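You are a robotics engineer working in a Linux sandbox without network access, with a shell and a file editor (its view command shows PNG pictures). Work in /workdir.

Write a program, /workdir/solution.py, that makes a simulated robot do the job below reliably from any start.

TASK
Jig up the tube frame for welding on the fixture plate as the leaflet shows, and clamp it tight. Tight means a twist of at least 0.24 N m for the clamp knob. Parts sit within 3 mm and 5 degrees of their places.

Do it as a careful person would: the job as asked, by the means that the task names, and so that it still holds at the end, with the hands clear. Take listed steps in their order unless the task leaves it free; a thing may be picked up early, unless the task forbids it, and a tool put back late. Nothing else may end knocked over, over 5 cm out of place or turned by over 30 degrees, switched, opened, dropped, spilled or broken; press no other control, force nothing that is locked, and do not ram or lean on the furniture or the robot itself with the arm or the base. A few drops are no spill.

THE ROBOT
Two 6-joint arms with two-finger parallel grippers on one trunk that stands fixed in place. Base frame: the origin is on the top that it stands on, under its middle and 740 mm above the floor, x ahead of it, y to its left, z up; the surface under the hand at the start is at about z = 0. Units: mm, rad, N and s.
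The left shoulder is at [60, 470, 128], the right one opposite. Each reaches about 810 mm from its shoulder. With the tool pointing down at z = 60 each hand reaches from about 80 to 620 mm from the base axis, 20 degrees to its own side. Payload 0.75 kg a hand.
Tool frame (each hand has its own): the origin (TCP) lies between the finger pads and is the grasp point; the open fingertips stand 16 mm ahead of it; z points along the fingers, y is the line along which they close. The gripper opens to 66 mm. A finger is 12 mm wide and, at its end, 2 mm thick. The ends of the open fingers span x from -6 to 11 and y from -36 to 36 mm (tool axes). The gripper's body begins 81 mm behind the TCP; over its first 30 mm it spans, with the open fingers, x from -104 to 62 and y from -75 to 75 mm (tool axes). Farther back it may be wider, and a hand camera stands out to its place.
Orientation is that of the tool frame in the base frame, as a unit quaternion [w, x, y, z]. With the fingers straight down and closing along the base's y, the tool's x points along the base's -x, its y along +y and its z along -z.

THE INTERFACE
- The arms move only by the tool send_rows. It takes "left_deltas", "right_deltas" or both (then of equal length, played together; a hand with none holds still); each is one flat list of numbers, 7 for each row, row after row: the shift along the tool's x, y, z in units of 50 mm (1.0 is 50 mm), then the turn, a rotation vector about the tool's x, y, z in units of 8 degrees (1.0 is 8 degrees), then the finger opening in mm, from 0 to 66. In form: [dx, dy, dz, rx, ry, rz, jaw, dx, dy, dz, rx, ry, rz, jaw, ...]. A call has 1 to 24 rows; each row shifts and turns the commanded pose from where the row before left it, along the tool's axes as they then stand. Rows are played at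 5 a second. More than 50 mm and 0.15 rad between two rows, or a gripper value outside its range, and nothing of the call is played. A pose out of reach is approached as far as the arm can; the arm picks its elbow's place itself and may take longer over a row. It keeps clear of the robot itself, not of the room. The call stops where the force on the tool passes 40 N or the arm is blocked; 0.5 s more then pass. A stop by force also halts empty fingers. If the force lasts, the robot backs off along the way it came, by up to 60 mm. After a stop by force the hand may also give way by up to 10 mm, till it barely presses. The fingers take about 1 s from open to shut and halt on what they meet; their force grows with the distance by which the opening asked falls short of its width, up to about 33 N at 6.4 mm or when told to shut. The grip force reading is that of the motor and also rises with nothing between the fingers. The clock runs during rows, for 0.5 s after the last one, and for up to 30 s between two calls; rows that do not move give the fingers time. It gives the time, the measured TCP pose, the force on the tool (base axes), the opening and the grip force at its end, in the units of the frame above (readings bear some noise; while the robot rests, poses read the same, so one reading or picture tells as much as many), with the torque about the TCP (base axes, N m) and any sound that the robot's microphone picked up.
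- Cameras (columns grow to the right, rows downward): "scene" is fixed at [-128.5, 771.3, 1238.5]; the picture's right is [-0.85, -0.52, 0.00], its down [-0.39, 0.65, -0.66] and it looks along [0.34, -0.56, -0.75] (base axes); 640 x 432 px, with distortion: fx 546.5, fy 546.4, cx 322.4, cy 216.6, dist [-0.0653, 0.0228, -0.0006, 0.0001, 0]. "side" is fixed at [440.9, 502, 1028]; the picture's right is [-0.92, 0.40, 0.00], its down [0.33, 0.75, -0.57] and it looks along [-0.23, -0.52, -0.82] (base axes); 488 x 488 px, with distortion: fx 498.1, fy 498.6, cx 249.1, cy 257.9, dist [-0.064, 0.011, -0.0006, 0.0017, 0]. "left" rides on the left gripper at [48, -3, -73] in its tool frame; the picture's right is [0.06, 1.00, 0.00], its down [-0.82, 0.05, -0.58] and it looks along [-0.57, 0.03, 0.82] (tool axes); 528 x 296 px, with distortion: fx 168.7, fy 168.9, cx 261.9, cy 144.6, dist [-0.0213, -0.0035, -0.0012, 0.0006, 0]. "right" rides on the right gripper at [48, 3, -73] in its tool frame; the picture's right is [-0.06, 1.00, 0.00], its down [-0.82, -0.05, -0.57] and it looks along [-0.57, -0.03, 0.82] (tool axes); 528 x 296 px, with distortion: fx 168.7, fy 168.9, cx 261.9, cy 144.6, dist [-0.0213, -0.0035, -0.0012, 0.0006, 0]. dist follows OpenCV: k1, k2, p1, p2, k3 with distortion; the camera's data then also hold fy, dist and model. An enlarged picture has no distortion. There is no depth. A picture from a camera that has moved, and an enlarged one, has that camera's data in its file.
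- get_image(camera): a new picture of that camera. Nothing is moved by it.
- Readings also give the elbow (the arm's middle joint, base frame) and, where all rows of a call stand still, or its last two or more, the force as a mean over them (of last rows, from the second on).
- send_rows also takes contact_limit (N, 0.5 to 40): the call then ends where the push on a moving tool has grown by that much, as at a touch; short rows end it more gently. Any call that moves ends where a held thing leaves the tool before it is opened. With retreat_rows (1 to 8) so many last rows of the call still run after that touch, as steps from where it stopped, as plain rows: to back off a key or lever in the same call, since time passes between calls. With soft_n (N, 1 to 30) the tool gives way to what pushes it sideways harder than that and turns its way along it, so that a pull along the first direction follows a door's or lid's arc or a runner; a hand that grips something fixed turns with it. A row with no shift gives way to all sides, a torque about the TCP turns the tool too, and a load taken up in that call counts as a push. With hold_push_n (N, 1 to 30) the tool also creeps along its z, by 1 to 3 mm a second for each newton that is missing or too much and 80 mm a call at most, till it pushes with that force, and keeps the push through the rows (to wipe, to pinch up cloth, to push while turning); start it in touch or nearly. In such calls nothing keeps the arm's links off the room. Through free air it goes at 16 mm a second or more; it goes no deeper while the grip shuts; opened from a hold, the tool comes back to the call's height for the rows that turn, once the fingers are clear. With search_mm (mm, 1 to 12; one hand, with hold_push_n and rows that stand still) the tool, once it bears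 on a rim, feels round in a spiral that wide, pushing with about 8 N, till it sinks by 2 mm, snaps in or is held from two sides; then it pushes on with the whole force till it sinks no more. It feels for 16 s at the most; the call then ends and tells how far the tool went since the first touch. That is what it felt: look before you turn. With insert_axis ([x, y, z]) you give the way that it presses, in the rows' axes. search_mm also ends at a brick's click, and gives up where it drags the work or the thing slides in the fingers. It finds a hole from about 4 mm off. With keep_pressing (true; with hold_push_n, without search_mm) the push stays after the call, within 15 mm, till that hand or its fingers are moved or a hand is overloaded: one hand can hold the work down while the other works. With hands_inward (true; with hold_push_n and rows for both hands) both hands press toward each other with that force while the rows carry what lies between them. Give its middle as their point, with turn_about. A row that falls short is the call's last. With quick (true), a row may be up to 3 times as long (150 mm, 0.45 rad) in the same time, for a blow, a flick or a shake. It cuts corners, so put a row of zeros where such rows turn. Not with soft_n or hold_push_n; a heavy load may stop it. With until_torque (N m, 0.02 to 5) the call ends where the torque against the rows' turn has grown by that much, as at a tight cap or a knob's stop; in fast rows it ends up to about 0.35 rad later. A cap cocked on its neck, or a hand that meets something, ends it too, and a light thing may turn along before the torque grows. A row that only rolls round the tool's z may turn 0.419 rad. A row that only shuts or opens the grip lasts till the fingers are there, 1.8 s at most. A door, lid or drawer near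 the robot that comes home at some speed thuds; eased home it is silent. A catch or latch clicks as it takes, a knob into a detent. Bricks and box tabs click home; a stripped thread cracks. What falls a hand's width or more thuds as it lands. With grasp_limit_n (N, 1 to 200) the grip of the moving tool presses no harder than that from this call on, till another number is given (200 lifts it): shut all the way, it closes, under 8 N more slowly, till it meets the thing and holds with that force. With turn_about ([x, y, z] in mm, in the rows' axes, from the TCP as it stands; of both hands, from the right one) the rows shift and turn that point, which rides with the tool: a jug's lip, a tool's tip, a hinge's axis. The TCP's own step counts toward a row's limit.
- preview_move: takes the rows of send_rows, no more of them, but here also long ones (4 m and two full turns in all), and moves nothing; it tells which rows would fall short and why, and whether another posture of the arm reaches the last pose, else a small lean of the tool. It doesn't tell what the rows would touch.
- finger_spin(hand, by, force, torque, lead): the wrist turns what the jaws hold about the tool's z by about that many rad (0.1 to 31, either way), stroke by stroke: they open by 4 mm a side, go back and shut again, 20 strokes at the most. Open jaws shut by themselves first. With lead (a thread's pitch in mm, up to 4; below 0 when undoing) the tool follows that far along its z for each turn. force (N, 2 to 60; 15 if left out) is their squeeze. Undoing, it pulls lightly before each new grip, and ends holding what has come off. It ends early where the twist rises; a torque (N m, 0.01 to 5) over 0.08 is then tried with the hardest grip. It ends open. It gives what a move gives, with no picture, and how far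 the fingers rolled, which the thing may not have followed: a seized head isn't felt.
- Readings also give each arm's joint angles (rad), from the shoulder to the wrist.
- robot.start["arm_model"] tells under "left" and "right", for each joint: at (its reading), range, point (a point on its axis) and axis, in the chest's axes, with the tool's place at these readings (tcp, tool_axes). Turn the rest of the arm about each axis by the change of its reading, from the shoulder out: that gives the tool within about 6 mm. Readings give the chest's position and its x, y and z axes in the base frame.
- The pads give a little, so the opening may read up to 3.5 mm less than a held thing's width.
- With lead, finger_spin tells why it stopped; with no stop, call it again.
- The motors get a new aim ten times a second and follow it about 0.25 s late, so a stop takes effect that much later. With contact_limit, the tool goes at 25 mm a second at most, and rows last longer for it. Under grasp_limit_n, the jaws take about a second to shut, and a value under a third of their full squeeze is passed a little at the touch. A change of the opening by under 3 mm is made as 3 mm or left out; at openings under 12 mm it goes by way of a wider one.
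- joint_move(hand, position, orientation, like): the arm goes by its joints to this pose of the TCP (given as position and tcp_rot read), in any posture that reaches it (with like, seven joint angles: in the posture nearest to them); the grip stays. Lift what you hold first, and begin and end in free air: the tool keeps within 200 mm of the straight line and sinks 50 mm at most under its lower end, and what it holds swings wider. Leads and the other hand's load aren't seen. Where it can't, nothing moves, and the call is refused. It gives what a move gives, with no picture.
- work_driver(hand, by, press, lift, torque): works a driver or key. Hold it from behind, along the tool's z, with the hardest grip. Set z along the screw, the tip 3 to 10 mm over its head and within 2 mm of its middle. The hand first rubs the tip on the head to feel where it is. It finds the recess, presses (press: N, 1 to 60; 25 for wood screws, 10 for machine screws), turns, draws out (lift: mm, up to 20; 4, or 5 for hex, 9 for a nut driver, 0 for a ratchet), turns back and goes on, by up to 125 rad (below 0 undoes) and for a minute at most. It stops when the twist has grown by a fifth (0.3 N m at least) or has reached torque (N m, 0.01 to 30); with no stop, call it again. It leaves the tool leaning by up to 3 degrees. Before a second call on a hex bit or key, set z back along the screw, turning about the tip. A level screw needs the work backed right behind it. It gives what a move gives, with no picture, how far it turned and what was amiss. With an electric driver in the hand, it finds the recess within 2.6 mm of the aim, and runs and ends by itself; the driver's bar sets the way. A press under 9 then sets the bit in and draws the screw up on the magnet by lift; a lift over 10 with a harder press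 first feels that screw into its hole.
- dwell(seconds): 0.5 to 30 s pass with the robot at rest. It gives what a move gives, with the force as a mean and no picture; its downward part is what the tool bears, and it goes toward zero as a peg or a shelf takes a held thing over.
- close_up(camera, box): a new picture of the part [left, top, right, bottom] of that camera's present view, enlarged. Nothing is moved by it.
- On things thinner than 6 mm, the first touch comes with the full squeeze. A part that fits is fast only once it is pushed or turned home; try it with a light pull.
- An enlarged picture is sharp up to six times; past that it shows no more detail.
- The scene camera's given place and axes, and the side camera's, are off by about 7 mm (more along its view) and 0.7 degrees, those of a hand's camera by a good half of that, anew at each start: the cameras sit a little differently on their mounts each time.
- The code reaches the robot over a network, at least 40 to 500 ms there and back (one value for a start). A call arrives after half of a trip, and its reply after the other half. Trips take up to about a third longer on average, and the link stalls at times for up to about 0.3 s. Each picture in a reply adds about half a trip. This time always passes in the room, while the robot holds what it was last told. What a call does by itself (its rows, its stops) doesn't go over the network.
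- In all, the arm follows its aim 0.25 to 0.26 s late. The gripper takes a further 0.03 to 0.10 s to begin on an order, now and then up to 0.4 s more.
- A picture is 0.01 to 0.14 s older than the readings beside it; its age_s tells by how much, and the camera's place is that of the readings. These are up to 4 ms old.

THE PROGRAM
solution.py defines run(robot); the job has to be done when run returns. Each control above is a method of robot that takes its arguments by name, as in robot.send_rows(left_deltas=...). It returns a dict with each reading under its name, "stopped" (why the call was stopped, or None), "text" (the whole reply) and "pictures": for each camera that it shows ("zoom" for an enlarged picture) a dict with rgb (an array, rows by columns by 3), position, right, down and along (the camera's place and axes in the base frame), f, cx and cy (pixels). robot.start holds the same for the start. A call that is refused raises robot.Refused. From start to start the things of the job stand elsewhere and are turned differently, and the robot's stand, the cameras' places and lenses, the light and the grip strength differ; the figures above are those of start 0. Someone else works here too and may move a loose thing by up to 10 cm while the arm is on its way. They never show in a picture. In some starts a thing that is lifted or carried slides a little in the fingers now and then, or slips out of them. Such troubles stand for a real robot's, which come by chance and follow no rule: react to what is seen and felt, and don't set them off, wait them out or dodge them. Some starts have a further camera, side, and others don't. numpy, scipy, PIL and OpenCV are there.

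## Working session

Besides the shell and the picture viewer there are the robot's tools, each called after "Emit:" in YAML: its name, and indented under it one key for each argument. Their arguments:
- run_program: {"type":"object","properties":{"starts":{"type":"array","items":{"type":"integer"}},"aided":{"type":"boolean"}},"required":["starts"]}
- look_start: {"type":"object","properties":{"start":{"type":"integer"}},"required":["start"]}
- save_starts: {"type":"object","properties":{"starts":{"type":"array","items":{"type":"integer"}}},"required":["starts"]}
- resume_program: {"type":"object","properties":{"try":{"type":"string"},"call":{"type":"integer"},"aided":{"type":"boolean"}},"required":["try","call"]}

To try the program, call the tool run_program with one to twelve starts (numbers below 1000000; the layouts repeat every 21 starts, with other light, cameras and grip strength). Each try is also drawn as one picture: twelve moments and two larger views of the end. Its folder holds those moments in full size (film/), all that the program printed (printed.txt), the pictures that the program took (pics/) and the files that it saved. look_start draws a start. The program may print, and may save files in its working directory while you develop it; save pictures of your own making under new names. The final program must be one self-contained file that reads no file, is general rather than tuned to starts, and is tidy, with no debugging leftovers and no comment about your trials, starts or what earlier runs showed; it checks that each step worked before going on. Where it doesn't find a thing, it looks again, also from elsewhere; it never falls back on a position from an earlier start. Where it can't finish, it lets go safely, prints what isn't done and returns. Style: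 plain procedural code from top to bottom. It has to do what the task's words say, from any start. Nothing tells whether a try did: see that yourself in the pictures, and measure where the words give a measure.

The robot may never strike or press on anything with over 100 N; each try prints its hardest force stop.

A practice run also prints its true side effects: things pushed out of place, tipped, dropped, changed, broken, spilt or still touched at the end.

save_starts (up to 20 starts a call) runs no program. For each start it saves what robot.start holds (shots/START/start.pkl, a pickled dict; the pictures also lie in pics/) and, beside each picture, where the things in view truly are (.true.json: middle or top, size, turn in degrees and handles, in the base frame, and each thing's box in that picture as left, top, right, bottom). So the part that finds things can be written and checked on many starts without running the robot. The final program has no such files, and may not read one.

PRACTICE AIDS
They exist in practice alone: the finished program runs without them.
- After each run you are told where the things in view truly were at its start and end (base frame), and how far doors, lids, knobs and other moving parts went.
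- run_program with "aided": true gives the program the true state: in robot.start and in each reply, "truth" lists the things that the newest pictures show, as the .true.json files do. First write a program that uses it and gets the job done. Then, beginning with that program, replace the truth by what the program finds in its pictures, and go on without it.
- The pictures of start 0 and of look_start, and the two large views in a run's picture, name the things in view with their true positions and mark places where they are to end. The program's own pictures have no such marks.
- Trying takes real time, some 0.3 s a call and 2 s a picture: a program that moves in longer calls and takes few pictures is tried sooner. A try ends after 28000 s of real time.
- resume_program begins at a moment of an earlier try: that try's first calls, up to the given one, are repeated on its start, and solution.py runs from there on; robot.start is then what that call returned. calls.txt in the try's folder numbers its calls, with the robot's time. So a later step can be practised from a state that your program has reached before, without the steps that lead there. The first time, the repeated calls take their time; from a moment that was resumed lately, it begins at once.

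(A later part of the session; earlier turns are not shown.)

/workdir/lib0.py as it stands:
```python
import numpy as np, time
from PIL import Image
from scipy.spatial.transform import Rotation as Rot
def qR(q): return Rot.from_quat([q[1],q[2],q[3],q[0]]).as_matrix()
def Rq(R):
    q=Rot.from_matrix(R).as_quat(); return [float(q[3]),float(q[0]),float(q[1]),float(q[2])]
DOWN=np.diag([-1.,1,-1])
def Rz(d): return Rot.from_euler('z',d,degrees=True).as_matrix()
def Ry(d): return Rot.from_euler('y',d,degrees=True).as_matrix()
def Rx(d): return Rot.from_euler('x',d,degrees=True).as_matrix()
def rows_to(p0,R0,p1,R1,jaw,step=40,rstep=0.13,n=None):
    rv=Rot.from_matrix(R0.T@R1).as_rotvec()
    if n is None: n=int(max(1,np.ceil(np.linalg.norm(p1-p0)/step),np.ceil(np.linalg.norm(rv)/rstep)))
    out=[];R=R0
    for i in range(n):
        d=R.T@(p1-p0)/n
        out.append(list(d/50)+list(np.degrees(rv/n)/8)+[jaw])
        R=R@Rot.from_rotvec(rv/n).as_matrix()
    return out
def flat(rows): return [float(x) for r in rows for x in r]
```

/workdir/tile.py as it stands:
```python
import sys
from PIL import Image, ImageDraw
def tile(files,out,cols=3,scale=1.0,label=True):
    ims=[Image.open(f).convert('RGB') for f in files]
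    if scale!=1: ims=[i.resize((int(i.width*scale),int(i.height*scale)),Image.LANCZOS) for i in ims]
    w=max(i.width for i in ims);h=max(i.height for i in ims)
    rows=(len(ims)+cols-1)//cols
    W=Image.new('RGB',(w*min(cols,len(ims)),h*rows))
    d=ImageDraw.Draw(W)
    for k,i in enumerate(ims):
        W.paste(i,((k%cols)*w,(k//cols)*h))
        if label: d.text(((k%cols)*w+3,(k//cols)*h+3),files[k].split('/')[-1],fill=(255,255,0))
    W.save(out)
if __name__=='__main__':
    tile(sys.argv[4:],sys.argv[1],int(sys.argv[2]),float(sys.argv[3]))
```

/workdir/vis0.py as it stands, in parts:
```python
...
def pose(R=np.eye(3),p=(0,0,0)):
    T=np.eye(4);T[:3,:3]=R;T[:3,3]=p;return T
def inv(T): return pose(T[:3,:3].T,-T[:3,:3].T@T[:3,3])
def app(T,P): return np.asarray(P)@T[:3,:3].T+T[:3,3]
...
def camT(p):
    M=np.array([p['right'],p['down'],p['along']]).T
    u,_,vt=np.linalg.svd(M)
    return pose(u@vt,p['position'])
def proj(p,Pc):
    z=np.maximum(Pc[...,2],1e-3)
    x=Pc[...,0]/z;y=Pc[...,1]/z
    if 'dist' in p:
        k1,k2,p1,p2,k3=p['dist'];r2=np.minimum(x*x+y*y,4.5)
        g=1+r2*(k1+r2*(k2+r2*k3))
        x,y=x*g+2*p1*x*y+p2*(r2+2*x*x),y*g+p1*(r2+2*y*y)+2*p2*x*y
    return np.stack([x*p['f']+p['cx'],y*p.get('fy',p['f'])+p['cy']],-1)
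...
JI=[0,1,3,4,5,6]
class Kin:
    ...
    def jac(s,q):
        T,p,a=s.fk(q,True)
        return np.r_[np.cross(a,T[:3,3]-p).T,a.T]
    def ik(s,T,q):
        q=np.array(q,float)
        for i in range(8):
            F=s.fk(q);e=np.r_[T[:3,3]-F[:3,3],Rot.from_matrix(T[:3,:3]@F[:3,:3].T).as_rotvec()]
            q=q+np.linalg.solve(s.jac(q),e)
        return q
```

```bash
cd /workdir; cat > an3.py <<'E'
import pickle,sys
from vis0 import *
from lib0 import qR
np.set_printoptions(suppress=True,linewidth=200,precision=1,formatter={'float':lambda x:'%6.1f'%x})
for s in (2,):
    D=pickle.load(open(f'runs/005_start{s}/log.pkl','rb'));L=D['log'];K=Kin(D['start'],'right')
    ql=None;A=[];B=[]
    for i,e in enumerate(L[:65]):
        r=e['r'];q=np.array(r['right_joint angles'])[JI];tool=pose(qR(r['right_tcp_rot']),r['right_position'])
        qc=K.ik(pose(e['cmd'][1],e['cmd'][0]),q)
        q2=K.ik(tool,q);q=(q+q2)/2
        tau=K.jac(q).T@np.r_[r['right_mean force'],np.array(r['right_moment'])*1000]/1000
        if ql is not None and (i<44 or i>54): print('%2d'%i,'dqc',(qc-ql)*1000,'e',(q-qc)*1000,'tau',tau*10)
        ql=qc;A.append(q-qc);B.append(tau)
    A=np.array(A);B=np.array(B)
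    for j in range(6):
        c=np.polyfit(A[:,j],B[:,j],1);print(j,c,np.std(B[:,j]-np.polyval(c,A[:,j])))
E
python3 an3.py
```

```text
 1 dqc [  -0.0    4.5  330.2    0.0 -334.8   -0.2] e [  -1.4  -11.5    3.7   -2.9    0.9   -4.6] tau [   1.8   -9.6  -10.0    1.5    1.9   -0.2]
 2 dqc [  -0.0  100.9  210.6    0.1 -311.4   -0.3] e [  -5.6   -6.7   -2.2   -2.1    3.1   -4.7] tau [   2.3  -11.1  -10.1    2.3    1.7    0.2]
 3 dqc [-173.5  128.5 -155.6   -0.1   27.2 -173.5] e [  -3.4   -4.6    7.5   -4.3   -3.1    0.8] tau [   3.2    5.1   25.4    1.6   11.9    0.1]
 4 dqc [ 125.2  175.6 -240.7    0.0   65.0  125.3] e [  -4.2   -6.8    9.7   -3.4   -2.8   -1.0] tau [  -2.5    5.2   27.7   -0.9   15.2    0.1]
 5 dqc [-125.2 -175.6  240.7   -0.0  -65.0 -125.3] e [  -2.5   30.4   -4.5   -3.6   -0.9    0.9] tau [   0.5    0.7  -26.8    0.8  -16.0    0.3]
 6 dqc [-172.9 -156.4  186.9   -0.1  -30.4 -172.8] e [   0.8   25.0   -1.0   -4.1   -4.7    4.9] tau [   1.7   -0.4  -26.6    1.3  -15.0    0.3]
 7 dqc [ 172.9  156.4 -186.9    0.1   30.4  172.8] e [  -0.7   -4.6    8.1   -4.3   -3.7    3.0] tau [  -2.1    4.5   25.1   -1.0   12.0   -0.3]
 8 dqc [-132.4  150.1 -203.8   -0.1   53.8 -132.3] e [   4.2   -3.9    6.8   -4.2   -2.0    8.2] tau [   2.9    5.8   27.3    1.6   14.0    0.1]
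 9 dqc [ 132.4 -150.1  203.8    0.1  -53.8  132.3] e [  -7.0   23.8   -4.4   -4.4    6.3   -2.3] tau [  -3.6   -0.2  -27.6   -1.1  -16.3    0.3]
10 dqc [   0.0  -71.1 -126.9   -0.1  198.1    0.1] e [  -6.1   20.6    5.4   -4.1    2.1   -1.5] tau [  -2.6   16.2   10.9   -1.4   -3.8   -0.3]
11 dqc [  -0.0   71.1  126.9    0.1 -198.1   -0.1] e [  -2.0   -9.1   -4.6   -4.4    9.6    2.7] tau [  -1.3  -10.9   -8.4   -0.5    2.3   -0.3]
12 dqc [  -0.0    0.1   -0.1   -0.4    0.2 -523.4] e [  -1.0   -3.0   -0.6   -9.3    2.5   10.9] tau [   0.5   -5.4    1.8    0.0    5.3   -0.0]
13 dqc [   0.0   -0.1    0.1    0.4   -0.2  523.4] e [   0.4   -2.1   -0.9   -9.6    3.2    3.1] tau [  -2.3   -3.9    5.9   -0.8    6.1   -0.2]
14 dqc [   0.0   -0.0    0.1    0.2   -0.4  523.6] e [   0.5   -1.4   -1.9  -10.0    2.8    7.2] tau [   0.4   -0.5   10.5    0.3    6.0   -0.3]
15 dqc [   0.1   -0.0    0.0   -0.0   -0.4  523.7] e [   0.9    1.8   -2.4  -10.7   -0.1    4.2] tau [  -0.1   -4.7   -4.8    0.0    1.3   -0.3]
16 dqc [   0.1    0.0   -0.0   -0.3   -0.3  523.8] e [   0.8    2.8   -2.4  -10.9    2.3    2.5] tau [  -0.1    1.8   12.6   -0.4    5.6   -0.5]
17 dqc [  -0.2    0.0   -0.0    0.1    1.1 -1571.0] e [   0.8    2.9   -2.5  -10.9    2.0   10.9] tau [   0.1   -0.1    8.7    0.5    3.8    0.2]
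18 dqc [  -0.0    0.1   -0.2   -0.8    0.3 -1046.8] e [   0.8    3.2   -2.5  -10.3    2.2    9.9] tau [  -0.1   -3.1   -3.7    0.5   -1.7    0.3]
19 dqc [   0.0    0.0   -0.1   -0.4   -0.2 -523.4] e [   0.5    3.2   -2.1   -9.2    0.1   11.3] tau [  -0.2   -7.2  -12.7    0.5   -4.5    0.5]
20 dqc [  -0.0   -0.2    0.2    1.3   -0.1 1570.2] e [   1.0    4.6   -2.6   -7.7    2.1   -1.7] tau [   1.7   -1.9   -5.4    0.3   -0.9   -0.5]
21 dqc [ -70.2   76.3  -89.5  127.3  142.1 -118.4] e [   3.3   -5.1    3.4  -14.2   -0.7    6.6] tau [   3.5    4.9   26.2   -0.4   12.9    0.4]
22 dqc [  70.2  -76.3   89.5 -127.3 -142.1  118.4] e [  -6.3   23.9   -4.0   -0.5    3.0   -2.1] tau [  -2.5    2.3  -24.7   -0.6  -15.2    0.3]
23 dqc [  80.3  -62.0   88.7 -166.8 -127.1  166.6] e [  -3.2   20.5   -1.3   -9.4    2.3    2.9] tau [   0.3    0.9  -25.2   -1.8  -14.6   -0.3]
24 dqc [ -80.3   62.0  -88.7  166.8  127.1 -166.6] e [   3.5   -6.1    6.5  -12.0   -4.4   10.2] tau [   2.5    4.0   25.1    1.4   12.1    0.1]
25 dqc [ -73.1  -70.1   98.6  153.6 -144.2 -153.9] e [   4.0   23.8   -6.4  -14.0    2.8   12.7] tau [   0.6    0.6  -26.0    1.8  -14.9    0.1]
26 dqc [  73.1   70.1  -98.6 -153.6  144.2  153.9] e [  -0.6   -8.4    6.7   -8.7   -0.6    3.2] tau [  -2.7    4.9   25.7   -1.2   12.2   -0.4]
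27 dqc [  62.9   83.3  -99.1 -113.6  154.8  105.3] e [  -5.9   -7.1    7.4   -3.7   -0.6   -0.3] tau [  -3.9    4.2   26.1    0.1   13.0   -0.1]
28 dqc [ -62.9  -83.3   99.1  113.6 -154.8 -105.3] e [   3.3   21.8   -2.3  -10.2    2.2    8.7] tau [   2.4    0.2  -27.7    1.2  -16.6    0.3]
29 dqc [   1.9    2.2   -2.8    0.0    0.6    1.9] e [   1.3   18.3    0.5  -10.2    1.9    6.6] tau [   0.8    6.5   -5.0   -0.4   -5.4   -0.2]
30 dqc [   1.9    2.2   -2.9    0.0    0.6    1.9] e [  -0.5   15.3    3.7  -10.3   -0.1    4.8] tau [  -0.8    6.5   -2.7   -0.9   -4.6   -0.1]
31 dqc [   1.9    2.2   -2.9    0.0    0.6    1.9] e [  -1.3   12.4    6.0  -11.2   -0.7    4.0] tau [  -1.8    9.2   10.3   -1.2    2.7   -0.3]
32 dqc [   1.9    2.2   -2.9    0.0    0.6    1.9] e [  -1.9   10.3    6.7  -10.4   -1.1    2.5] tau [  -2.7    6.2    9.6   -1.8    4.3   -0.4]
33 dqc [   1.9    2.2   -2.9    0.0    0.7    1.9] e [  -1.8    7.9    7.8  -10.5   -2.1    1.6] tau [  -2.1    9.2   15.3   -1.7    5.4   -0.3]
34 dqc [   1.9    2.2   -2.9    0.0    0.7    1.9] e [  -2.7    5.3    5.6  -10.7   -2.6    0.3] tau [  -2.0    7.9   20.8   -1.1    9.9    0.0]
35 dqc [  -1.9   -2.2    2.9   -0.0   -0.7   -1.9] e [  -0.4    7.1    2.0  -10.8   -3.3    2.6] tau [  -0.8    3.7    5.1   -0.9    1.7   -0.5]
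36 dqc [  -1.9   -2.2    2.9   -0.0   -0.7   -1.9] e [   0.7    9.3   -0.7  -10.8   -2.7    5.2] tau [   2.0   -2.9  -10.5    0.7   -3.8    0.1]
37 dqc [  -1.9   -2.2    2.9   -0.0   -0.6   -1.9] e [   2.3   12.1   -3.1  -10.7   -0.8    6.8] tau [   2.1   -3.7  -20.1    1.1  -10.9    0.2]
38 dqc [  -1.9   -2.2    2.9   -0.0   -0.6   -1.9] e [   4.4   12.8   -3.8  -10.7   -1.7    8.9] tau [   2.5   -3.8  -19.4    1.1   -9.8    0.3]
39 dqc [  -1.9   -2.2    2.9   -0.0   -0.6   -1.9] e [   5.6   14.8   -4.6  -10.6   -0.5   10.1] tau [   1.6   -1.2  -20.5    1.3  -12.5    0.9]
40 dqc [  -1.9   -2.2    2.8   -0.0   -0.6   -1.9] e [   4.1   16.6   -3.8  -10.6   -1.7    9.1] tau [   2.6   -1.1  -19.4    1.4  -11.0    0.4]
41 dqc [  -2.0   -2.2    2.8   -0.0   -0.6   -2.0] e [   5.4   18.1   -3.4  -10.4    0.3   10.8] tau [   1.5    0.1  -21.7    1.0  -13.2    0.1]
42 dqc [  -2.0   -2.2    2.8   -0.0   -0.6   -2.0] e [   4.2   19.1   -1.0   -9.1    0.0    9.3] tau [   2.4   -0.3  -24.8    1.0  -14.2    0.2]
43 dqc [  -2.2    2.0   -2.6   -0.0    0.6   -2.2] e [   5.0   15.7    2.8   -9.1   -1.4   11.1] tau [   1.8    2.5  -12.4    0.7   -8.2   -0.1]
55 dqc [   2.2   -2.0    2.6    0.0   -0.6    2.2] e [  -2.8   15.9   -3.2   -9.3   -1.0    0.3] tau [  -2.1   -2.3  -22.1   -1.7  -12.2   -0.4]
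56 dqc [   2.2   -2.0    2.6    0.0   -0.5    2.2] e [  -2.3   16.5   -2.7  -10.1   -0.8    2.7] tau [  -1.2   -2.1  -22.8   -0.8  -12.5   -0.2]
57 dqc [   0.0   -3.0   -3.6   -0.0    6.6    0.0] e [  -1.6   19.5    0.2  -10.0   -4.3    2.3] tau [  -1.7    7.4   -5.3   -1.5   -9.2   -0.3]
58 dqc [   0.0   -3.0   -3.7   -0.0    6.6    0.0] e [  -1.4   20.9    3.7   -9.8   -3.8    2.4] tau [  -1.0   10.5   -2.8   -1.3   -9.2   -0.9]
59 dqc [   0.0   -2.9   -3.7   -0.0    6.6    0.0] e [  -1.0   20.4    7.5   -9.8   -6.7    3.8] tau [  -2.2   12.8    0.7   -1.6   -8.1   -0.4]
60 dqc [  -0.0    2.9    3.7    0.0   -6.6   -0.0] e [  -0.9   17.3    2.8   -9.8    1.2    3.8] tau [  -3.1    6.1   -5.0   -1.4   -5.5   -0.0]
61 dqc [  -0.0    3.0    3.7    0.0   -6.6   -0.0] e [  -0.6   12.8    0.3  -10.0   -0.1    3.3] tau [  -0.3   -1.7  -19.1   -0.5   -9.6   -0.4]
62 dqc [  -0.0    3.0    3.6    0.0   -6.6   -0.0] e [  -0.7    9.6   -1.3  -10.1    1.8    3.3] tau [  -1.2   -3.5  -18.3   -0.6   -8.2    0.2]
63 dqc [  -0.0    3.0    3.6    0.0   -6.6   -0.0] e [  -1.1    6.4   -1.5   -9.5    1.5    2.7] tau [  -0.4   -4.4  -16.0   -0.4   -6.4    0.1]
64 dqc [  -0.0    3.1    3.6    0.0   -6.6   -0.0] e [   0.3    2.7   -3.5   -9.7    1.9    4.1] tau [  -1.9   -7.2  -16.2   -1.4   -5.3   -0.3]
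0 [  44.1   -0.0] 0.14215137790853458
1 [  12.5    0.1] 0.5519605935761669
2 [ 316.9   -0.6] 1.012065602657201
3 [   2.3    0.0] 0.11664586137602834
4 [ -31.1   -0.2] 0.9213817210799323
5 [   3.4   -0.0] 0.028230892852019678
```

```bash
cd /workdir
python3 - <<'E'
import pickle
from vis0 import *
from PIL import Image, ImageDraw
ims=[]
for s,c in ((0,'scene'),(0,'right'),(6,'scene'),(6,'right')):
    p=pickle.load(open(f'shots/{s}/start.pkl','rb'))['pictures'][c]
    im=Image.fromarray(p['rgb']).resize((p['rgb'].shape[1]*3//2,p['rgb'].shape[0]*3//2));d=ImageDraw.Draw(im)
    for (x,y),col in (((750,-600),'red'),((750,-650),'blue'),((800,-650),'green'),((700,-600),'yellow')):
        uv=proj(p,app(inv(camT(p)),np.array([[x,y,z] for z in range(0,400,40)])))*1.5
        for u in uv: d.ellipse([u[0]-1.5,u[1]-1.5,u[0]+1.5,u[1]+1.5],fill=col)
    im.save(f'v/w{s}{c}.png');ims.append(f'v/w{s}{c}.png')
import tile;tile.tile(ims,'v/a.png',2)
E
```

```text
(no output)
```

View /workdir/v/a.png

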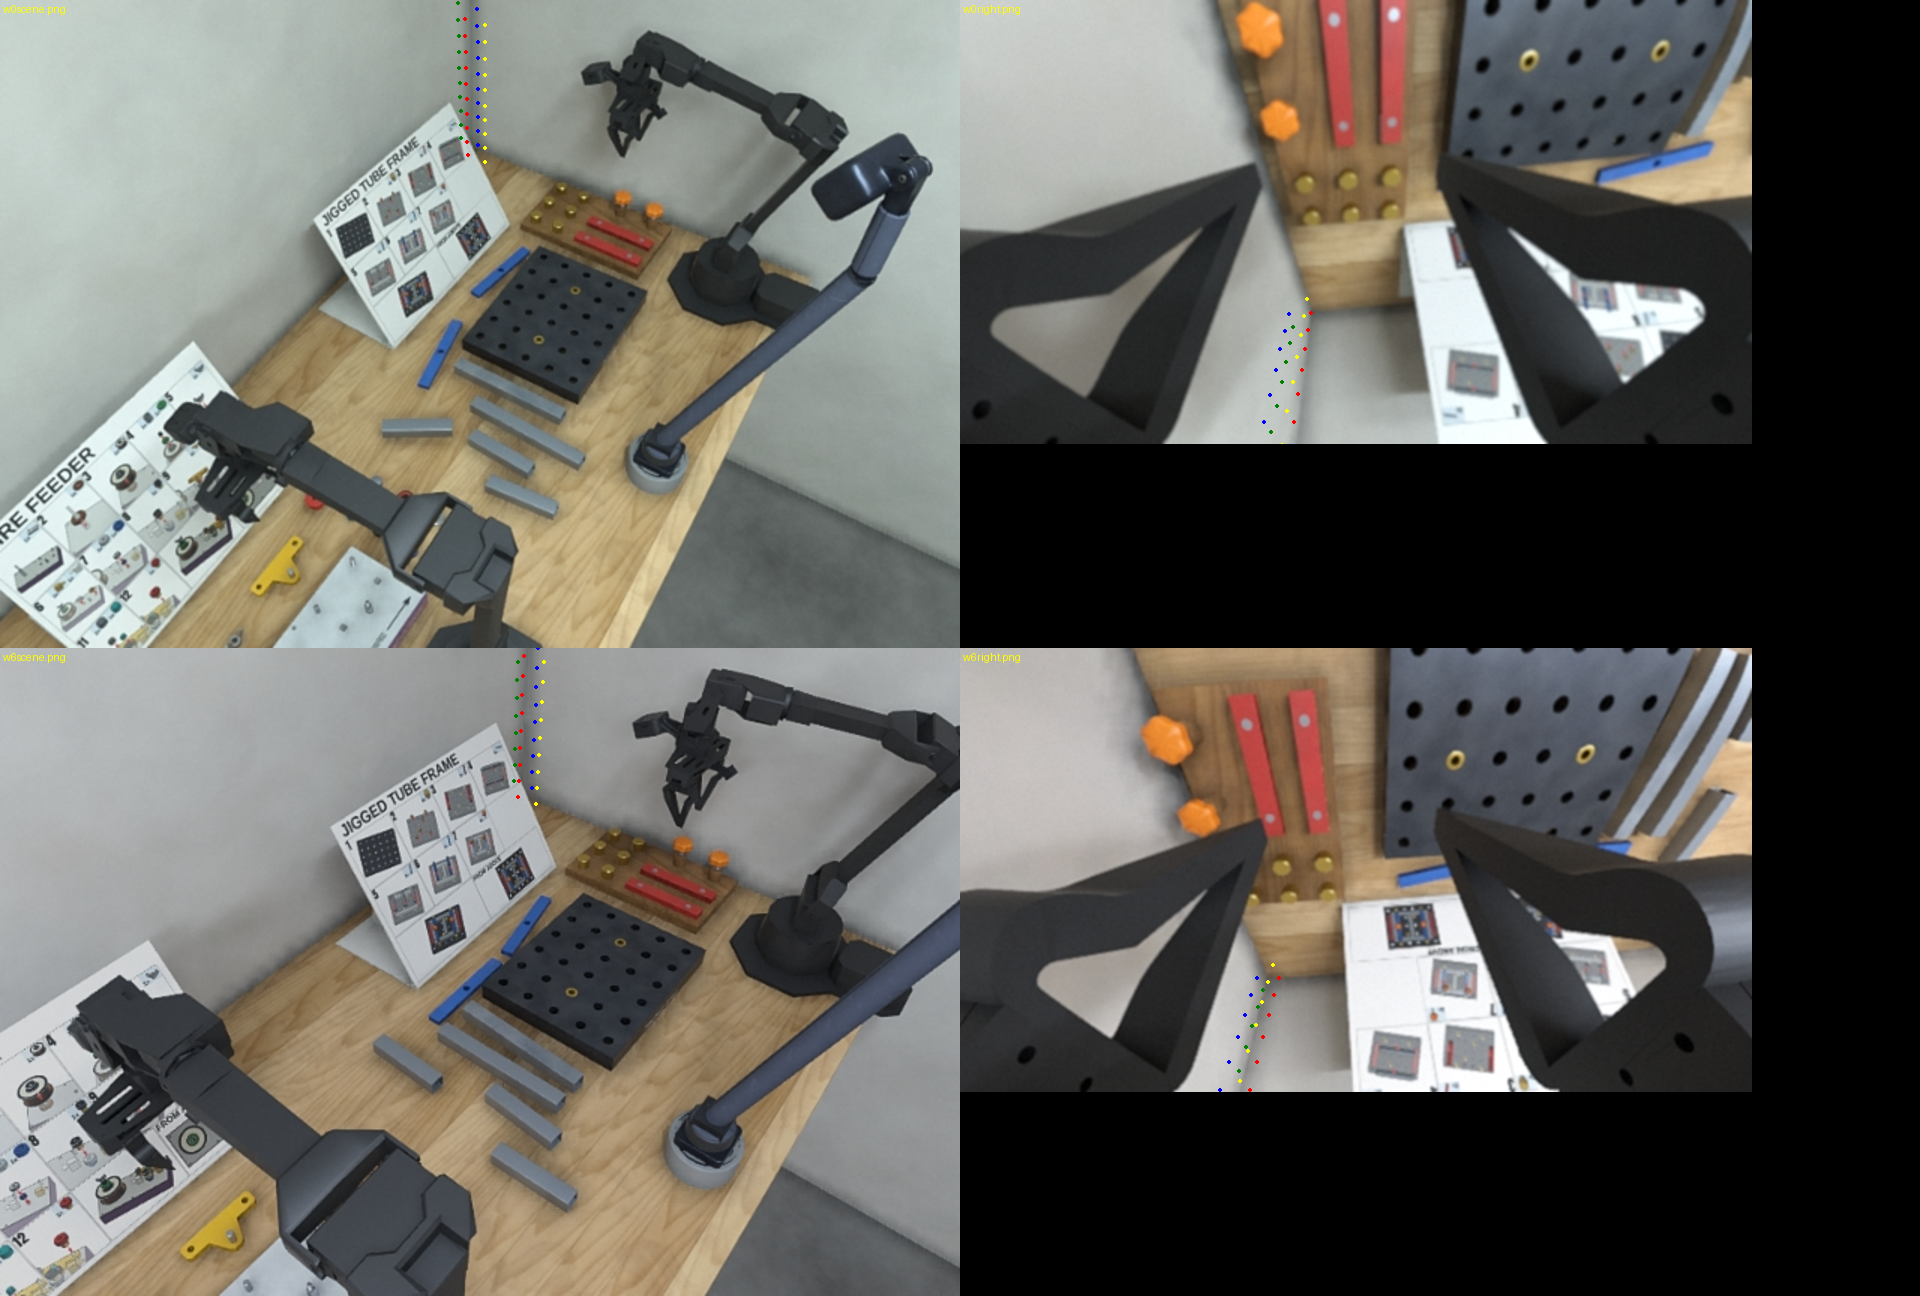

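```bash
cd /workdir; mkdir -p src; cat > src/a_base.py <<'E'
import itertools
from types import SimpleNamespace

import cv2
import numpy as np
from scipy import ndimage
from scipy.optimize import least_squares


# ---------------------------------------------------------------- poses

DOWN = np.diag([-1.0, 1.0, -1.0, 1.0])


def pose(rotation, position):
    matrix = np.eye(4)
    matrix[:3, :3], matrix[:3, 3] = rotation, position
    return matrix


def shift(x=0.0, y=0.0, z=0.0):
    return pose(np.eye(3), (x, y, z))


def rotation_of(vector):
    return cv2.Rodrigues(np.asarray(vector, float))[0]


def vector_of(rotation):
    """The rotation vector of a rotation of less than half a turn."""
    skew = np.array([rotation[2, 1] - rotation[1, 2], rotation[0, 2] - rotation[2, 0],
                     rotation[1, 0] - rotation[0, 1]]) / 2
    sine = np.linalg.norm(skew)
    angle = np.arctan2(sine, (np.trace(rotation[:3, :3]) - 1) / 2)
    return skew if sine < 1e-9 else skew * angle / sine


def turn(x=0.0, y=0.0, z=0.0):
    """A pose that only turns, by a rotation vector in degrees."""
    return pose(rotation_of(np.radians([x, y, z])), 0)


def nudge(six):
    return pose(rotation_of(six[3:]), six[:3])


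def six_of(matrix):
    return np.r_[matrix[:3, 3], vector_of(matrix)]


def inverse(matrix):
    return pose(matrix[:3, :3].T, -matrix[:3, :3].T @ matrix[:3, 3])


def carry(matrix, points):
    return np.asarray(points, float) @ matrix[:3, :3].T + matrix[:3, 3]


def heading(matrix):
    return np.degrees(np.arctan2(matrix[1, 0], matrix[0, 0]))


def wrap(degrees, period=360):
    return (degrees + period / 2) % period - period / 2


def squared_up(rotation):
    left, _, right = np.linalg.svd(rotation)
    return left @ right


def hand_pose(position, yaw=0.0, pitch=0.0, roll=0.0):
    """The tool pointing down; a positive pitch leans its top away from the camera's side."""
    return shift(*position) @ turn(z=yaw) @ turn(y=pitch) @ turn(x=roll) @ DOWN


# ---------------------------------------------------------------- the arms

JOINTS = [0, 1, 3, 4, 5, 6]
OPEN = 66.0
LAG_MIDDLE = np.array([0.0, 8.0, 1.5, -6.0, 1.0, 4.0]) / 1000
LAG_WIDTH = np.array([4.0, 15.0, 5.5, 4.0, 3.5, 4.5]) / 1000

# What is calibrated for each arm, with the spread expected of it.
OFFSETS, SAG, MOUNT, STAND = slice(0, 6), slice(6, 12), slice(12, 18), slice(18, 22)
CALIBRATION_SPREAD = np.r_[np.radians([0.001, 1, 1, 3, 3, 3]), np.radians([0.001, 0.5, 0.5, 0.5, 0.5, 0.001]),
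                           3, 3, 3, np.radians([0.3, 0.3, 0.3]), 40, 40, 4, 0.1]


class Trouble(Exception):
    """A step that could not be done."""


def make_arm(robot, name):
    model = robot.start["arm_model"][name]
    chest = np.array(robot.start["chest position"]) * [0, 0, 1]
    axes = np.array(model["axis"])[JOINTS]
    arm = SimpleNamespace(
        robot=robot, name=name, rest=np.array(model["at"])[JOINTS],
        points=np.array(model["point"])[JOINTS] + chest,
        axes=axes / np.linalg.norm(axes, axis=1)[:, None],
        tool=pose(squared_up(np.array(model["tool_axes"]).T), np.array(model["tcp"]) + chest),
        calibration=np.zeros(22), sightings=[], jaw=OPEN, held=None, trim=np.eye(4), bias=np.zeros(6))
    take_reading(arm, robot.start)
    arm.aim = arm.read
    arm.mount = inverse(arm.read) @ camera_pose(robot.start["pictures"][name])
    return arm


def chain(arm, angles):
    """The tool's pose at these joint angles, and how each joint moves it."""
    matrix, points, axes = np.eye(4), [], []
    for point, axis, angle in zip(arm.points, arm.axes, angles - arm.rest):
        points.append(carry(matrix, point))
        axes.append(matrix[:3, :3] @ axis)
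        rotation = rotation_of(axis * angle)
        matrix = matrix @ pose(rotation, point - rotation @ point)
    matrix = matrix @ arm.tool
    return matrix, np.r_[np.cross(axes, matrix[:3, 3] - np.array(points)).T, np.array(axes).T]


def true_tool(arm, angles, calibration=None):
    """Where the tool truly is when the motors read these angles."""
    known = arm.calibration if calibration is None else calibration
    lever = -chain(arm, angles)[1][2] / 300
    x, y, z, yaw = known[STAND]
    return nudge([x, y, z, 0, 0, yaw]) @ chain(arm, angles + known[OFFSETS] + known[SAG] * lever)[0]


def miss(goal, actual):
    return np.r_[goal[:3, 3] - actual[:3, 3], vector_of(goal[:3, :3] @ actual[:3, :3].T)]


def angles_for(arm, goal, truly=True):
    """Joint angles that bring the tool to a pose, or None where it is out of reach."""
    side = 1 if arm.name == "right" else -1
    wrist = carry(goal, [0, 0, -200]) - arm.points[1]
    bearing = np.arctan2(wrist[1], wrist[0])
    angles = np.array([side * bearing, 0, 1.7, 0, 1.4, side * (bearing - np.radians(heading(goal @ DOWN)))])
    for _ in range(40):
        matrix, jacobian = chain(arm, angles)
        error = miss(goal, arm.trim @ true_tool(arm, angles) if truly else matrix)
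        if np.abs(error * [1, 1, 1, 200, 200, 200]).max() < 0.01:
            return angles if angles[2] > 0.3 and abs(angles[5]) < 3.0 else None
        step = np.linalg.lstsq(jacobian, error, rcond=None)[0]
        angles = angles + step / max(1, np.abs(step).max() / 0.3)
    return None


def take_reading(arm, reply):
    """Keep a reply's readings; the joint angles are sharpened with the finer reading of the tool."""
    w, *xyz = reply[arm.name + "_tcp_rot"]
    half = np.arctan2(np.linalg.norm(xyz), w)
    arm.read = pose(rotation_of(2 * half * np.array(xyz) / np.linalg.norm(xyz)), reply[arm.name + "_position"])
    angles = np.array(reply[arm.name + "_joint angles"])[JOINTS]
    matrix, jacobian = chain(arm, angles)
    weight = np.array([10, 10, 10, 1200, 1200, 1200])
    arm.angles = angles + np.linalg.lstsq(np.r_[jacobian * weight[:, None], np.eye(6) * 2000],
                                          np.r_[miss(arm.read, matrix) * weight, np.zeros(6)], rcond=None)[0]
    arm.gap = reply[arm.name + "_finger_gap"]
    arm.force = np.array(reply[arm.name + "_force"])


def where(arm):
    return arm.trim @ true_tool(arm, arm.angles)


def between(first, second, share):
    """A pose on the straight way between two; the wrist never turns through its stop."""
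    turned = (1 - share) * vector_of(first @ DOWN) + share * vector_of(second @ DOWN)
    return pose(rotation_of(turned), (1 - share) * first[:3, 3] + share * second[:3, 3]) @ DOWN


def play(arm, aims, jaw=None, **options):
    """Send commanded poses, one to a row. Gives the last reply."""
    arm.jaw = arm.jaw if jaw is None else float(jaw)
    for first in range(0, len(aims), 24):
        rows = []
        for aim in aims[first:first + 24]:
            step = six_of(inverse(arm.aim) @ aim)
            rows += [*(step[:3] / 50), *(np.degrees(step[3:]) / 8), arm.jaw]
            arm.aim = aim
        reply = arm.robot.send_rows(**{arm.name + "_deltas": [float(value) for value in rows]}, **options)
        take_reading(arm, reply)
        if reply["stopped"]:
            arm.aim = arm.read
            break
    return reply


def steps_to(first, second, pace):
    distance = np.linalg.norm(second[:3, 3] - first[:3, 3])
    angle = np.linalg.norm(vector_of(second @ DOWN) - vector_of(first @ DOWN))
    count = int(max(1, np.ceil(distance / pace), np.ceil(angle / 0.14)))
    return [between(first, second, (k + 1) / count) for k in range(count)]


def move(arm, *goals, pace=40, jaw=None, rest=1):
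    """Go through true poses along straight lines, leading each joint by what its friction holds back."""
    aims, angles = [arm.aim], arm.angles
    for goal in goals:
        wanted = angles_for(arm, goal)
        if wanted is None:
            raise Trouble("a pose is out of the %s arm's reach" % arm.name)
        lead = LAG_WIDTH * np.clip((wanted - angles) / 0.003, -1, 1)
        aims += steps_to(aims[-1], chain(arm, wanted + lead - LAG_MIDDLE + arm.bias)[0], pace)
        angles = wanted
    return play(arm, aims[1:] + aims[-1:] * rest, jaw)
E
cat > src/b_vision.py <<'E'


# ---------------------------------------------------------------- pictures

def camera_pose(picture):
    axes = np.array([picture["right"], picture["down"], picture["along"]]).T
    return pose(squared_up(axes), picture["position"])


def look(arm, box=None):
    """A picture from the hand's camera, or an enlarged part of it, with the camera's true pose."""
    if box is None:
        picture = arm.robot.get_image(camera=arm.name)["pictures"][arm.name]
    else:
        picture = arm.robot.close_up(camera=arm.name, box=[int(value) for value in box])["pictures"]["zoom"]
    view = SimpleNamespace(
        image=picture["rgb"].astype(np.float32), focal=np.array([picture["f"], picture.get("fy", picture["f"])]),
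        middle=np.array([picture["cx"], picture["cy"]]), lens=np.array(picture.get("dist", np.zeros(5)), float),
        angles=arm.angles, gap=arm.gap, read=inverse(chain(arm, arm.angles)[0]) @ camera_pose(picture))
    view.mount = arm.mount @ nudge(arm.calibration[MOUNT])
    view.pose = where(arm) @ view.read @ nudge(arm.calibration[MOUNT])
    return view


def project(view, points, camera=None):
    local = carry(inverse(view.pose if camera is None else camera), points)
    depth = np.maximum(local[..., 2], 1.0)
    x, y = local[..., 0] / depth, local[..., 1] / depth
    k1, k2, p1, p2, k3 = view.lens
    square = np.minimum(x * x + y * y, 4.5)
    gain = 1 + square * (k1 + square * (k2 + square * k3))
    bent = np.stack([x * gain + 2 * p1 * x * y + p2 * (square + 2 * x * x),
                     y * gain + p1 * (square + 2 * y * y) + 2 * p2 * x * y], -1)
    return bent * view.focal + view.middle
E
cat > dev_common.py <<'E'


import pickle, time
np.set_printoptions(suppress=True, linewidth=200, precision=2)
LOG = []
def keep(name, view, **k):
    d = dict(vars(view)); d['image'] = view.image.astype(np.uint8); d.update(k); d['name'] = name
    LOG.append(d)
def dump(extra=None):
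    pickle.dump({'log': LOG, 'extra': extra}, open('log.pkl', 'wb'))
E
cat > exp2.py <<'E'
def run(robot):
    arm=make_arm(robot,'right');left=make_arm(robot,'left')
    move(left,hand_pose([300,470,260]))
    P=np.array([295,-205,0])
    def shot(name,T,boxes=(),**k):
        move(arm,T,rest=3,**k);keep(name,look(arm))
        for i,b in enumerate(boxes): keep(name+'z%d'%i,look(arm,b))
    shot('cal',hand_pose([220,-215,280]),[[132,0,396,148]])
    shot('cal',hand_pose([250,-215,160]),[[132,0,396,148]])
    for d,yaw,pitch,roll in (((-40,0,90),0,0,0),((0,0,90),0,25,0),((0,-70,90),90,-15,0),((80,-70,90),90,20,0),((60,60,90),-90,0,15),((-60,80,90),-90,20,0),((-60,-60,90),0,-25,-20),((20,80,90),0,0,20)):
        shot('cal',hand_pose(P+d,yaw,pitch,roll),[[132,0,396,148]])
    T=robot.start['truth'];T=T['things'] if isinstance(T,dict) else T
    def c(n,k=0): return np.array([t for t in T if t['name']==n][k]['centre'])
    move(arm,hand_pose([300,-300,200]))
    shot('rack',hand_pose([330,-440,250]))
    s=c('round stop')
    shot('stop',hand_pose(s+[10,0,80]),[[198,30,330,104]])
    shot('stop',hand_pose(s+[-20,30,70],-90,-30),[[198,30,330,104],[198,100,330,174]])
    f=c('fence bar')
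    shot('fence',hand_pose(f+[0,0,110],-90,0),[[132,0,396,148]])
    shot('fence',hand_pose(f+[-10,0,130],0,0),[[132,0,396,148]])
    k=c('clamp knob')
    shot('knob',hand_pose(k+[0,60,90],-90,-25),[[198,30,330,104],[198,80,330,154]])
    move(arm,hand_pose([300,-300,200]))
    shot('strap',hand_pose([400,-200,150],0,-10),[[132,30,396,178]])
    shot('tubes',hand_pose([300,0,280],90,0))
    shot('tubes',hand_pose([260,30,280],0,0))
    shot('tubes',hand_pose([260,30,120],0,0),[[132,0,396,148]])
    move(arm,hand_pose([330,-60,200],0,0))
    for j in (66,50,36,24,12,0):
        move(arm,hand_pose([500,-60,200],0,-55),jaw=j,rest=6);keep('finger',look(arm));keep('fingerz',look(arm,[176,70,352,170]))
    for yaw,j in ((0,66),(50,66),(140,66),(50,30)):
        move(arm,hand_pose([300,-150,120],yaw,0),jaw=j,rest=6)
        sc=robot.start['pictures']['scene']
        v=SimpleNamespace(pose=camera_pose(sc),lens=sc['dist'],focal=np.array([sc['f']]*2),middle=np.array([sc['cx'],sc['cy']]))
        u=project(v,np.array([300,-150,220.]))
        z=robot.close_up(camera='scene',box=[int(u[0]-100),int(max(u[1]-70,0)),int(u[0]+100),int(u[1]+70)])['pictures']['zoom']
        LOG.append(dict(name='scene',image=z['rgb'],pic=z,tool=arm.read,angles=arm.angles))
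    dump(robot.start)
E
cat > build.sh <<'E'
#!/bin/bash
cat src/*.py dev_common.py $1 > solution.py
cat src/*.py > core.py
python3 -c "import ast;ast.parse(open('solution.py').read())"
E
chmod +x build.sh; ./build.sh exp2.py; python3 - <<'E'
import pickle,core,numpy as np
from types import SimpleNamespace as N
r=N(start=pickle.load(open('shots/4/start.pkl','rb')))
for h,s in (('right',-1),('left',1)):
    a=core.make_arm(r,h)
    print(a.angles,core.angles_for(a,a.read),core.angles_for(a,core.hand_pose([300,s*200,50],-80,20)),core.angles_for(a,core.hand_pose([300,-s*200,50],80,20)))
E
```

```text
[ 6.28433559e-01 -2.30158985e-01  1.56504033e+00 -1.48546739e-04
  1.81630050e+00  6.26604492e-01] [ 6.28997174e-01 -2.30123242e-01  1.56481312e+00 -9.36544651e-04
  1.81596397e+00  6.25877520e-01] [0.67761034 0.08940631 2.14045541 0.43776964 0.7871022  1.78070179] None
[1.11891253e+00 8.33668097e-01 2.63631944e-01 1.61481543e-04
 2.04865503e+00 1.11683177e+00] None [ 0.92957696  0.35921348  1.73541755 -0.15834788  1.36449556 -0.41006266] None
```

Emit:
run_program:
  starts: [2,6,0]
  aided: true

```text
start 2: the program crashed; ended at 68 s after 56 calls; force stops 0; side effects: none; picture: runs/006_start2/film.png
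truly, at the start (base frame, mm): round stop middle [404.0, -407.0, 23.0], turned -90.0 degrees; round stop middle [404.0, -464.0, 23.0], turned -90.0 degrees; round stop middle [403.0, -521.0, 23.0], turned -90.0 degrees; round stop middle [459.0, -408.0, 23.0], turned -90.0 degrees; round stop middle [459.0, -465.0, 23.0], turned -90.0 degrees; round stop middle [458.0, -522.0, 23.0], turned -90.0 degrees; fence bar middle [284.0, -406.0, 20.0], turned -90.0 degrees; fence bar middle [284.0, -463.0, 20.0], turned -90.0 degrees; long tube middle [187.0, -33.0, 13.0], turned -2.0 degrees; long tube middle [279.0, 38.0, 13.0], turned -13.0 degrees; short tube middle [232.0, 116.0, 13.0], turned 4.0 degrees; short tube middle [420.0, 146.0, 13.0], turned -1.0 degrees; short tube middle [227.0, 184.0, 13.0], turned 2.0 degrees; clamp strap middle [462.0, -31.0, 5.0], turned -83.0 degrees; clamp strap middle [482.0, -252.0, 5.0], turned -96.0 degrees; clamp knob middle [238.0, -526.0, 41.0], turned -90.0 degrees
truly, at the end (base frame, mm): round stop middle [404.0, -407.0, 23.0], turned -90.0 degrees; round stop middle [404.0, -464.0, 23.0], turned -90.0 degrees; round stop middle [403.0, -521.0, 23.0], turned -90.0 degrees; round stop middle [459.0, -408.0, 23.0], turned -90.0 degrees; round stop middle [459.0, -465.0, 23.0], turned -90.0 degrees; round stop middle [458.0, -522.0, 23.0], turned -90.0 degrees; fence bar middle [284.0, -406.0, 20.0], turned -90.0 degrees; fence bar middle [284.0, -463.0, 20.0], turned -90.0 degrees; long tube middle [187.0, -33.0, 13.0], turned -2.0 degrees; long tube middle [279.0, 38.0, 13.0], turned -13.0 degrees; short tube middle [232.0, 116.0, 13.0], turned 4.0 degrees; short tube middle [420.0, 146.0, 13.0], turned -1.0 degrees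; short tube middle [227.0, 184.0, 13.0], turned 2.0 degrees; clamp strap middle [462.0, -31.0, 5.0], turned -83.0 degrees; clamp strap middle [482.0, -252.0, 5.0], turned -96.0 degrees; clamp knob middle [238.0, -526.0, 41.0], turned -90.0 degrees
Traceback (most recent call last):
  File "solution.py", line 278, in run
    shot('tubes',hand_pose([300,0,280],90,0))
    ~~~~^^^^^^^^^^^^^^^^^^^^^^^^^^^^^^^^^^^^^
  File "solution.py", line 258, in shot
    move(arm,T,rest=3,**k);keep(name,look(arm))
    ~~~~^^^^^^^^^^^^^^^^^^
  File "solution.py", line 204, in move
    raise Trouble("a pose is out of the %s arm's reach" % arm.name)
<run_path>.Trouble: a pose is out of the right arm's reach

start 6: the program crashed; ended at 58 s after 56 calls; force stops 0; side effects: none; picture: runs/006_start6/film.png
truly, at the start (base frame, mm): round stop middle [424.0, -433.0, 23.0], turned -90.0 degrees; round stop middle [424.0, -490.0, 23.0], turned -90.0 degrees; round stop middle [424.0, -547.0, 23.0], turned -90.0 degrees; round stop middle [479.0, -433.0, 23.0], turned -90.0 degrees; round stop middle [479.0, -490.0, 23.0], turned -90.0 degrees; round stop middle [479.0, -547.0, 23.0], turned -90.0 degrees; fence bar middle [304.0, -434.0, 20.0], turned -90.0 degrees; fence bar middle [304.0, -491.0, 20.0], turned -90.0 degrees; long tube middle [309.0, 0.0, 13.0], turned -4.0 degrees; long tube middle [309.0, 54.0, 13.0], turned 0.0 degrees; short tube middle [228.0, 104.0, 13.0], turned -4.0 degrees; short tube middle [421.0, 134.0, 13.0], turned -2.0 degrees; short tube middle [160.0, 172.0, 13.0], turned 1.0 degrees; clamp strap middle [452.0, -44.0, 5.0], turned -89.0 degrees; clamp strap middle [471.0, -238.0, 5.0], turned -79.0 degrees; clamp knob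 middle [259.0, -554.0, 41.0], turned -90.0 degrees
truly, at the end (base frame, mm): round stop middle [424.0, -433.0, 23.0], turned -90.0 degrees; round stop middle [424.0, -490.0, 23.0], turned -90.0 degrees; round stop middle [424.0, -547.0, 23.0], turned -90.0 degrees; round stop middle [479.0, -433.0, 23.0], turned -90.0 degrees; round stop middle [479.0, -490.0, 23.0], turned -90.0 degrees; round stop middle [479.0, -547.0, 23.0], turned -90.0 degrees; fence bar middle [304.0, -434.0, 20.0], turned -90.0 degrees; fence bar middle [304.0, -491.0, 20.0], turned -90.0 degrees; long tube middle [309.0, 0.0, 13.0], turned -4.0 degrees; long tube middle [309.0, 54.0, 13.0], turned 0.0 degrees; short tube middle [228.0, 104.0, 13.0], turned -4.0 degrees; short tube middle [421.0, 134.0, 13.0], turned -2.0 degrees; short tube middle [160.0, 172.0, 13.0], turned 1.0 degrees; clamp strap middle [452.0, -44.0, 5.0], turned -89.0 degrees; clamp strap middle [471.0, -238.0, 5.0], turned -79.0 degrees; clamp knob middle [259.0, -554.0, 41.0], turned -90.0 degrees
Traceback (most recent call last):
  File "solution.py", line 278, in run
    shot('tubes',hand_pose([300,0,280],90,0))
    ~~~~^^^^^^^^^^^^^^^^^^^^^^^^^^^^^^^^^^^^^
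  File "solution.py", line 258, in shot
    move(arm,T,rest=3,**k);keep(name,look(arm))
    ~~~~^^^^^^^^^^^^^^^^^^
  File "solution.py", line 204, in move
    raise Trouble("a pose is out of the %s arm's reach" % arm.name)
<run_path>.Trouble: a pose is out of the right arm's reach

start 0: the program crashed; ended at 66 s after 56 calls; force stops 0; side effects: none; picture: runs/006_start0/film.png
truly, at the start (base frame, mm): round stop middle [419.0, -424.0, 23.0], turned -91.0 degrees; round stop middle [418.0, -481.0, 23.0], turned -91.0 degrees; round stop middle [416.0, -538.0, 23.0], turned -91.0 degrees; round stop middle [474.0, -425.0, 23.0], turned -91.0 degrees; round stop middle [473.0, -482.0, 23.0], turned -91.0 degrees; round stop middle [471.0, -539.0, 23.0], turned -91.0 degrees; fence bar middle [299.0, -421.0, 20.0], turned -91.0 degrees; fence bar middle [298.0, -478.0, 20.0], turned -91.0 degrees; long tube middle [295.0, -5.0, 13.0], turned 0.0 degrees; long tube middle [223.0, 57.0, 13.0], turned -2.0 degrees; short tube middle [238.0, 118.0, 13.0], turned -3.0 degrees; short tube middle [391.0, 150.0, 13.0], turned 33.0 degrees; short tube middle [166.0, 172.0, 13.0], turned 6.0 degrees; clamp strap middle [453.0, -17.0, 5.0], turned -79.0 degrees; clamp strap middle [466.0, -264.0, 5.0], turned -99.0 degrees; clamp knob middle [251.0, -540.0, 41.0], turned -91.0 degrees
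truly, at the end (base frame, mm): round stop middle [419.0, -424.0, 23.0], turned -91.0 degrees; round stop middle [418.0, -481.0, 23.0], turned -91.0 degrees; round stop middle [416.0, -538.0, 23.0], turned -91.0 degrees; round stop middle [474.0, -425.0, 23.0], turned -91.0 degrees; round stop middle [473.0, -482.0, 23.0], turned -91.0 degrees; round stop middle [471.0, -539.0, 23.0], turned -91.0 degrees; fence bar middle [299.0, -421.0, 20.0], turned -91.0 degrees; fence bar middle [298.0, -478.0, 20.0], turned -91.0 degrees; long tube middle [295.0, -5.0, 13.0], turned 0.0 degrees; long tube middle [223.0, 57.0, 13.0], turned -2.0 degrees; short tube middle [238.0, 118.0, 13.0], turned -3.0 degrees; short tube middle [391.0, 150.0, 13.0], turned 33.0 degrees; short tube middle [166.0, 172.0, 13.0], turned 6.0 degrees; clamp strap middle [453.0, -17.0, 5.0], turned -79.0 degrees; clamp strap middle [466.0, -264.0, 5.0], turned -99.0 degrees; clamp knob middle [251.0, -540.0, 41.0], turned -91.0 degrees
Traceback (most recent call last):
  File "solution.py", line 278, in run
    shot('tubes',hand_pose([300,0,280],90,0))
    ~~~~^^^^^^^^^^^^^^^^^^^^^^^^^^^^^^^^^^^^^
  File "solution.py", line 258, in shot
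    move(arm,T,rest=3,**k);keep(name,look(arm))
    ~~~~^^^^^^^^^^^^^^^^^^
  File "solution.py", line 204, in move
    raise Trouble("a pose is out of the %s arm's reach" % arm.name)
<run_path>.Trouble: a pose is out of the right arm's reach
```

```bash
cd /workdir; cat >> dev_common.py <<'E'
def run(robot):
    try:
        experiment(robot)
    except Exception as e:
        import traceback; print('CRASH', traceback.format_exc()[-700:])
    finally:
        dump(robot.start)
E
sed -i 's/^def run(robot)/def experiment(robot)/; s/\[300,0,280\]/[280,-30,220]/; s/\[260,30,280\]/[240,0,230]/; s/\[330,-60,200\]/[330,-80,180]/; s/\[500,-60,200\],0,-55/[330,-60,120],-90,10/; /dump(robot.start)/d' exp2.py; ./build.sh exp2.py
```

```text
(no output)
```

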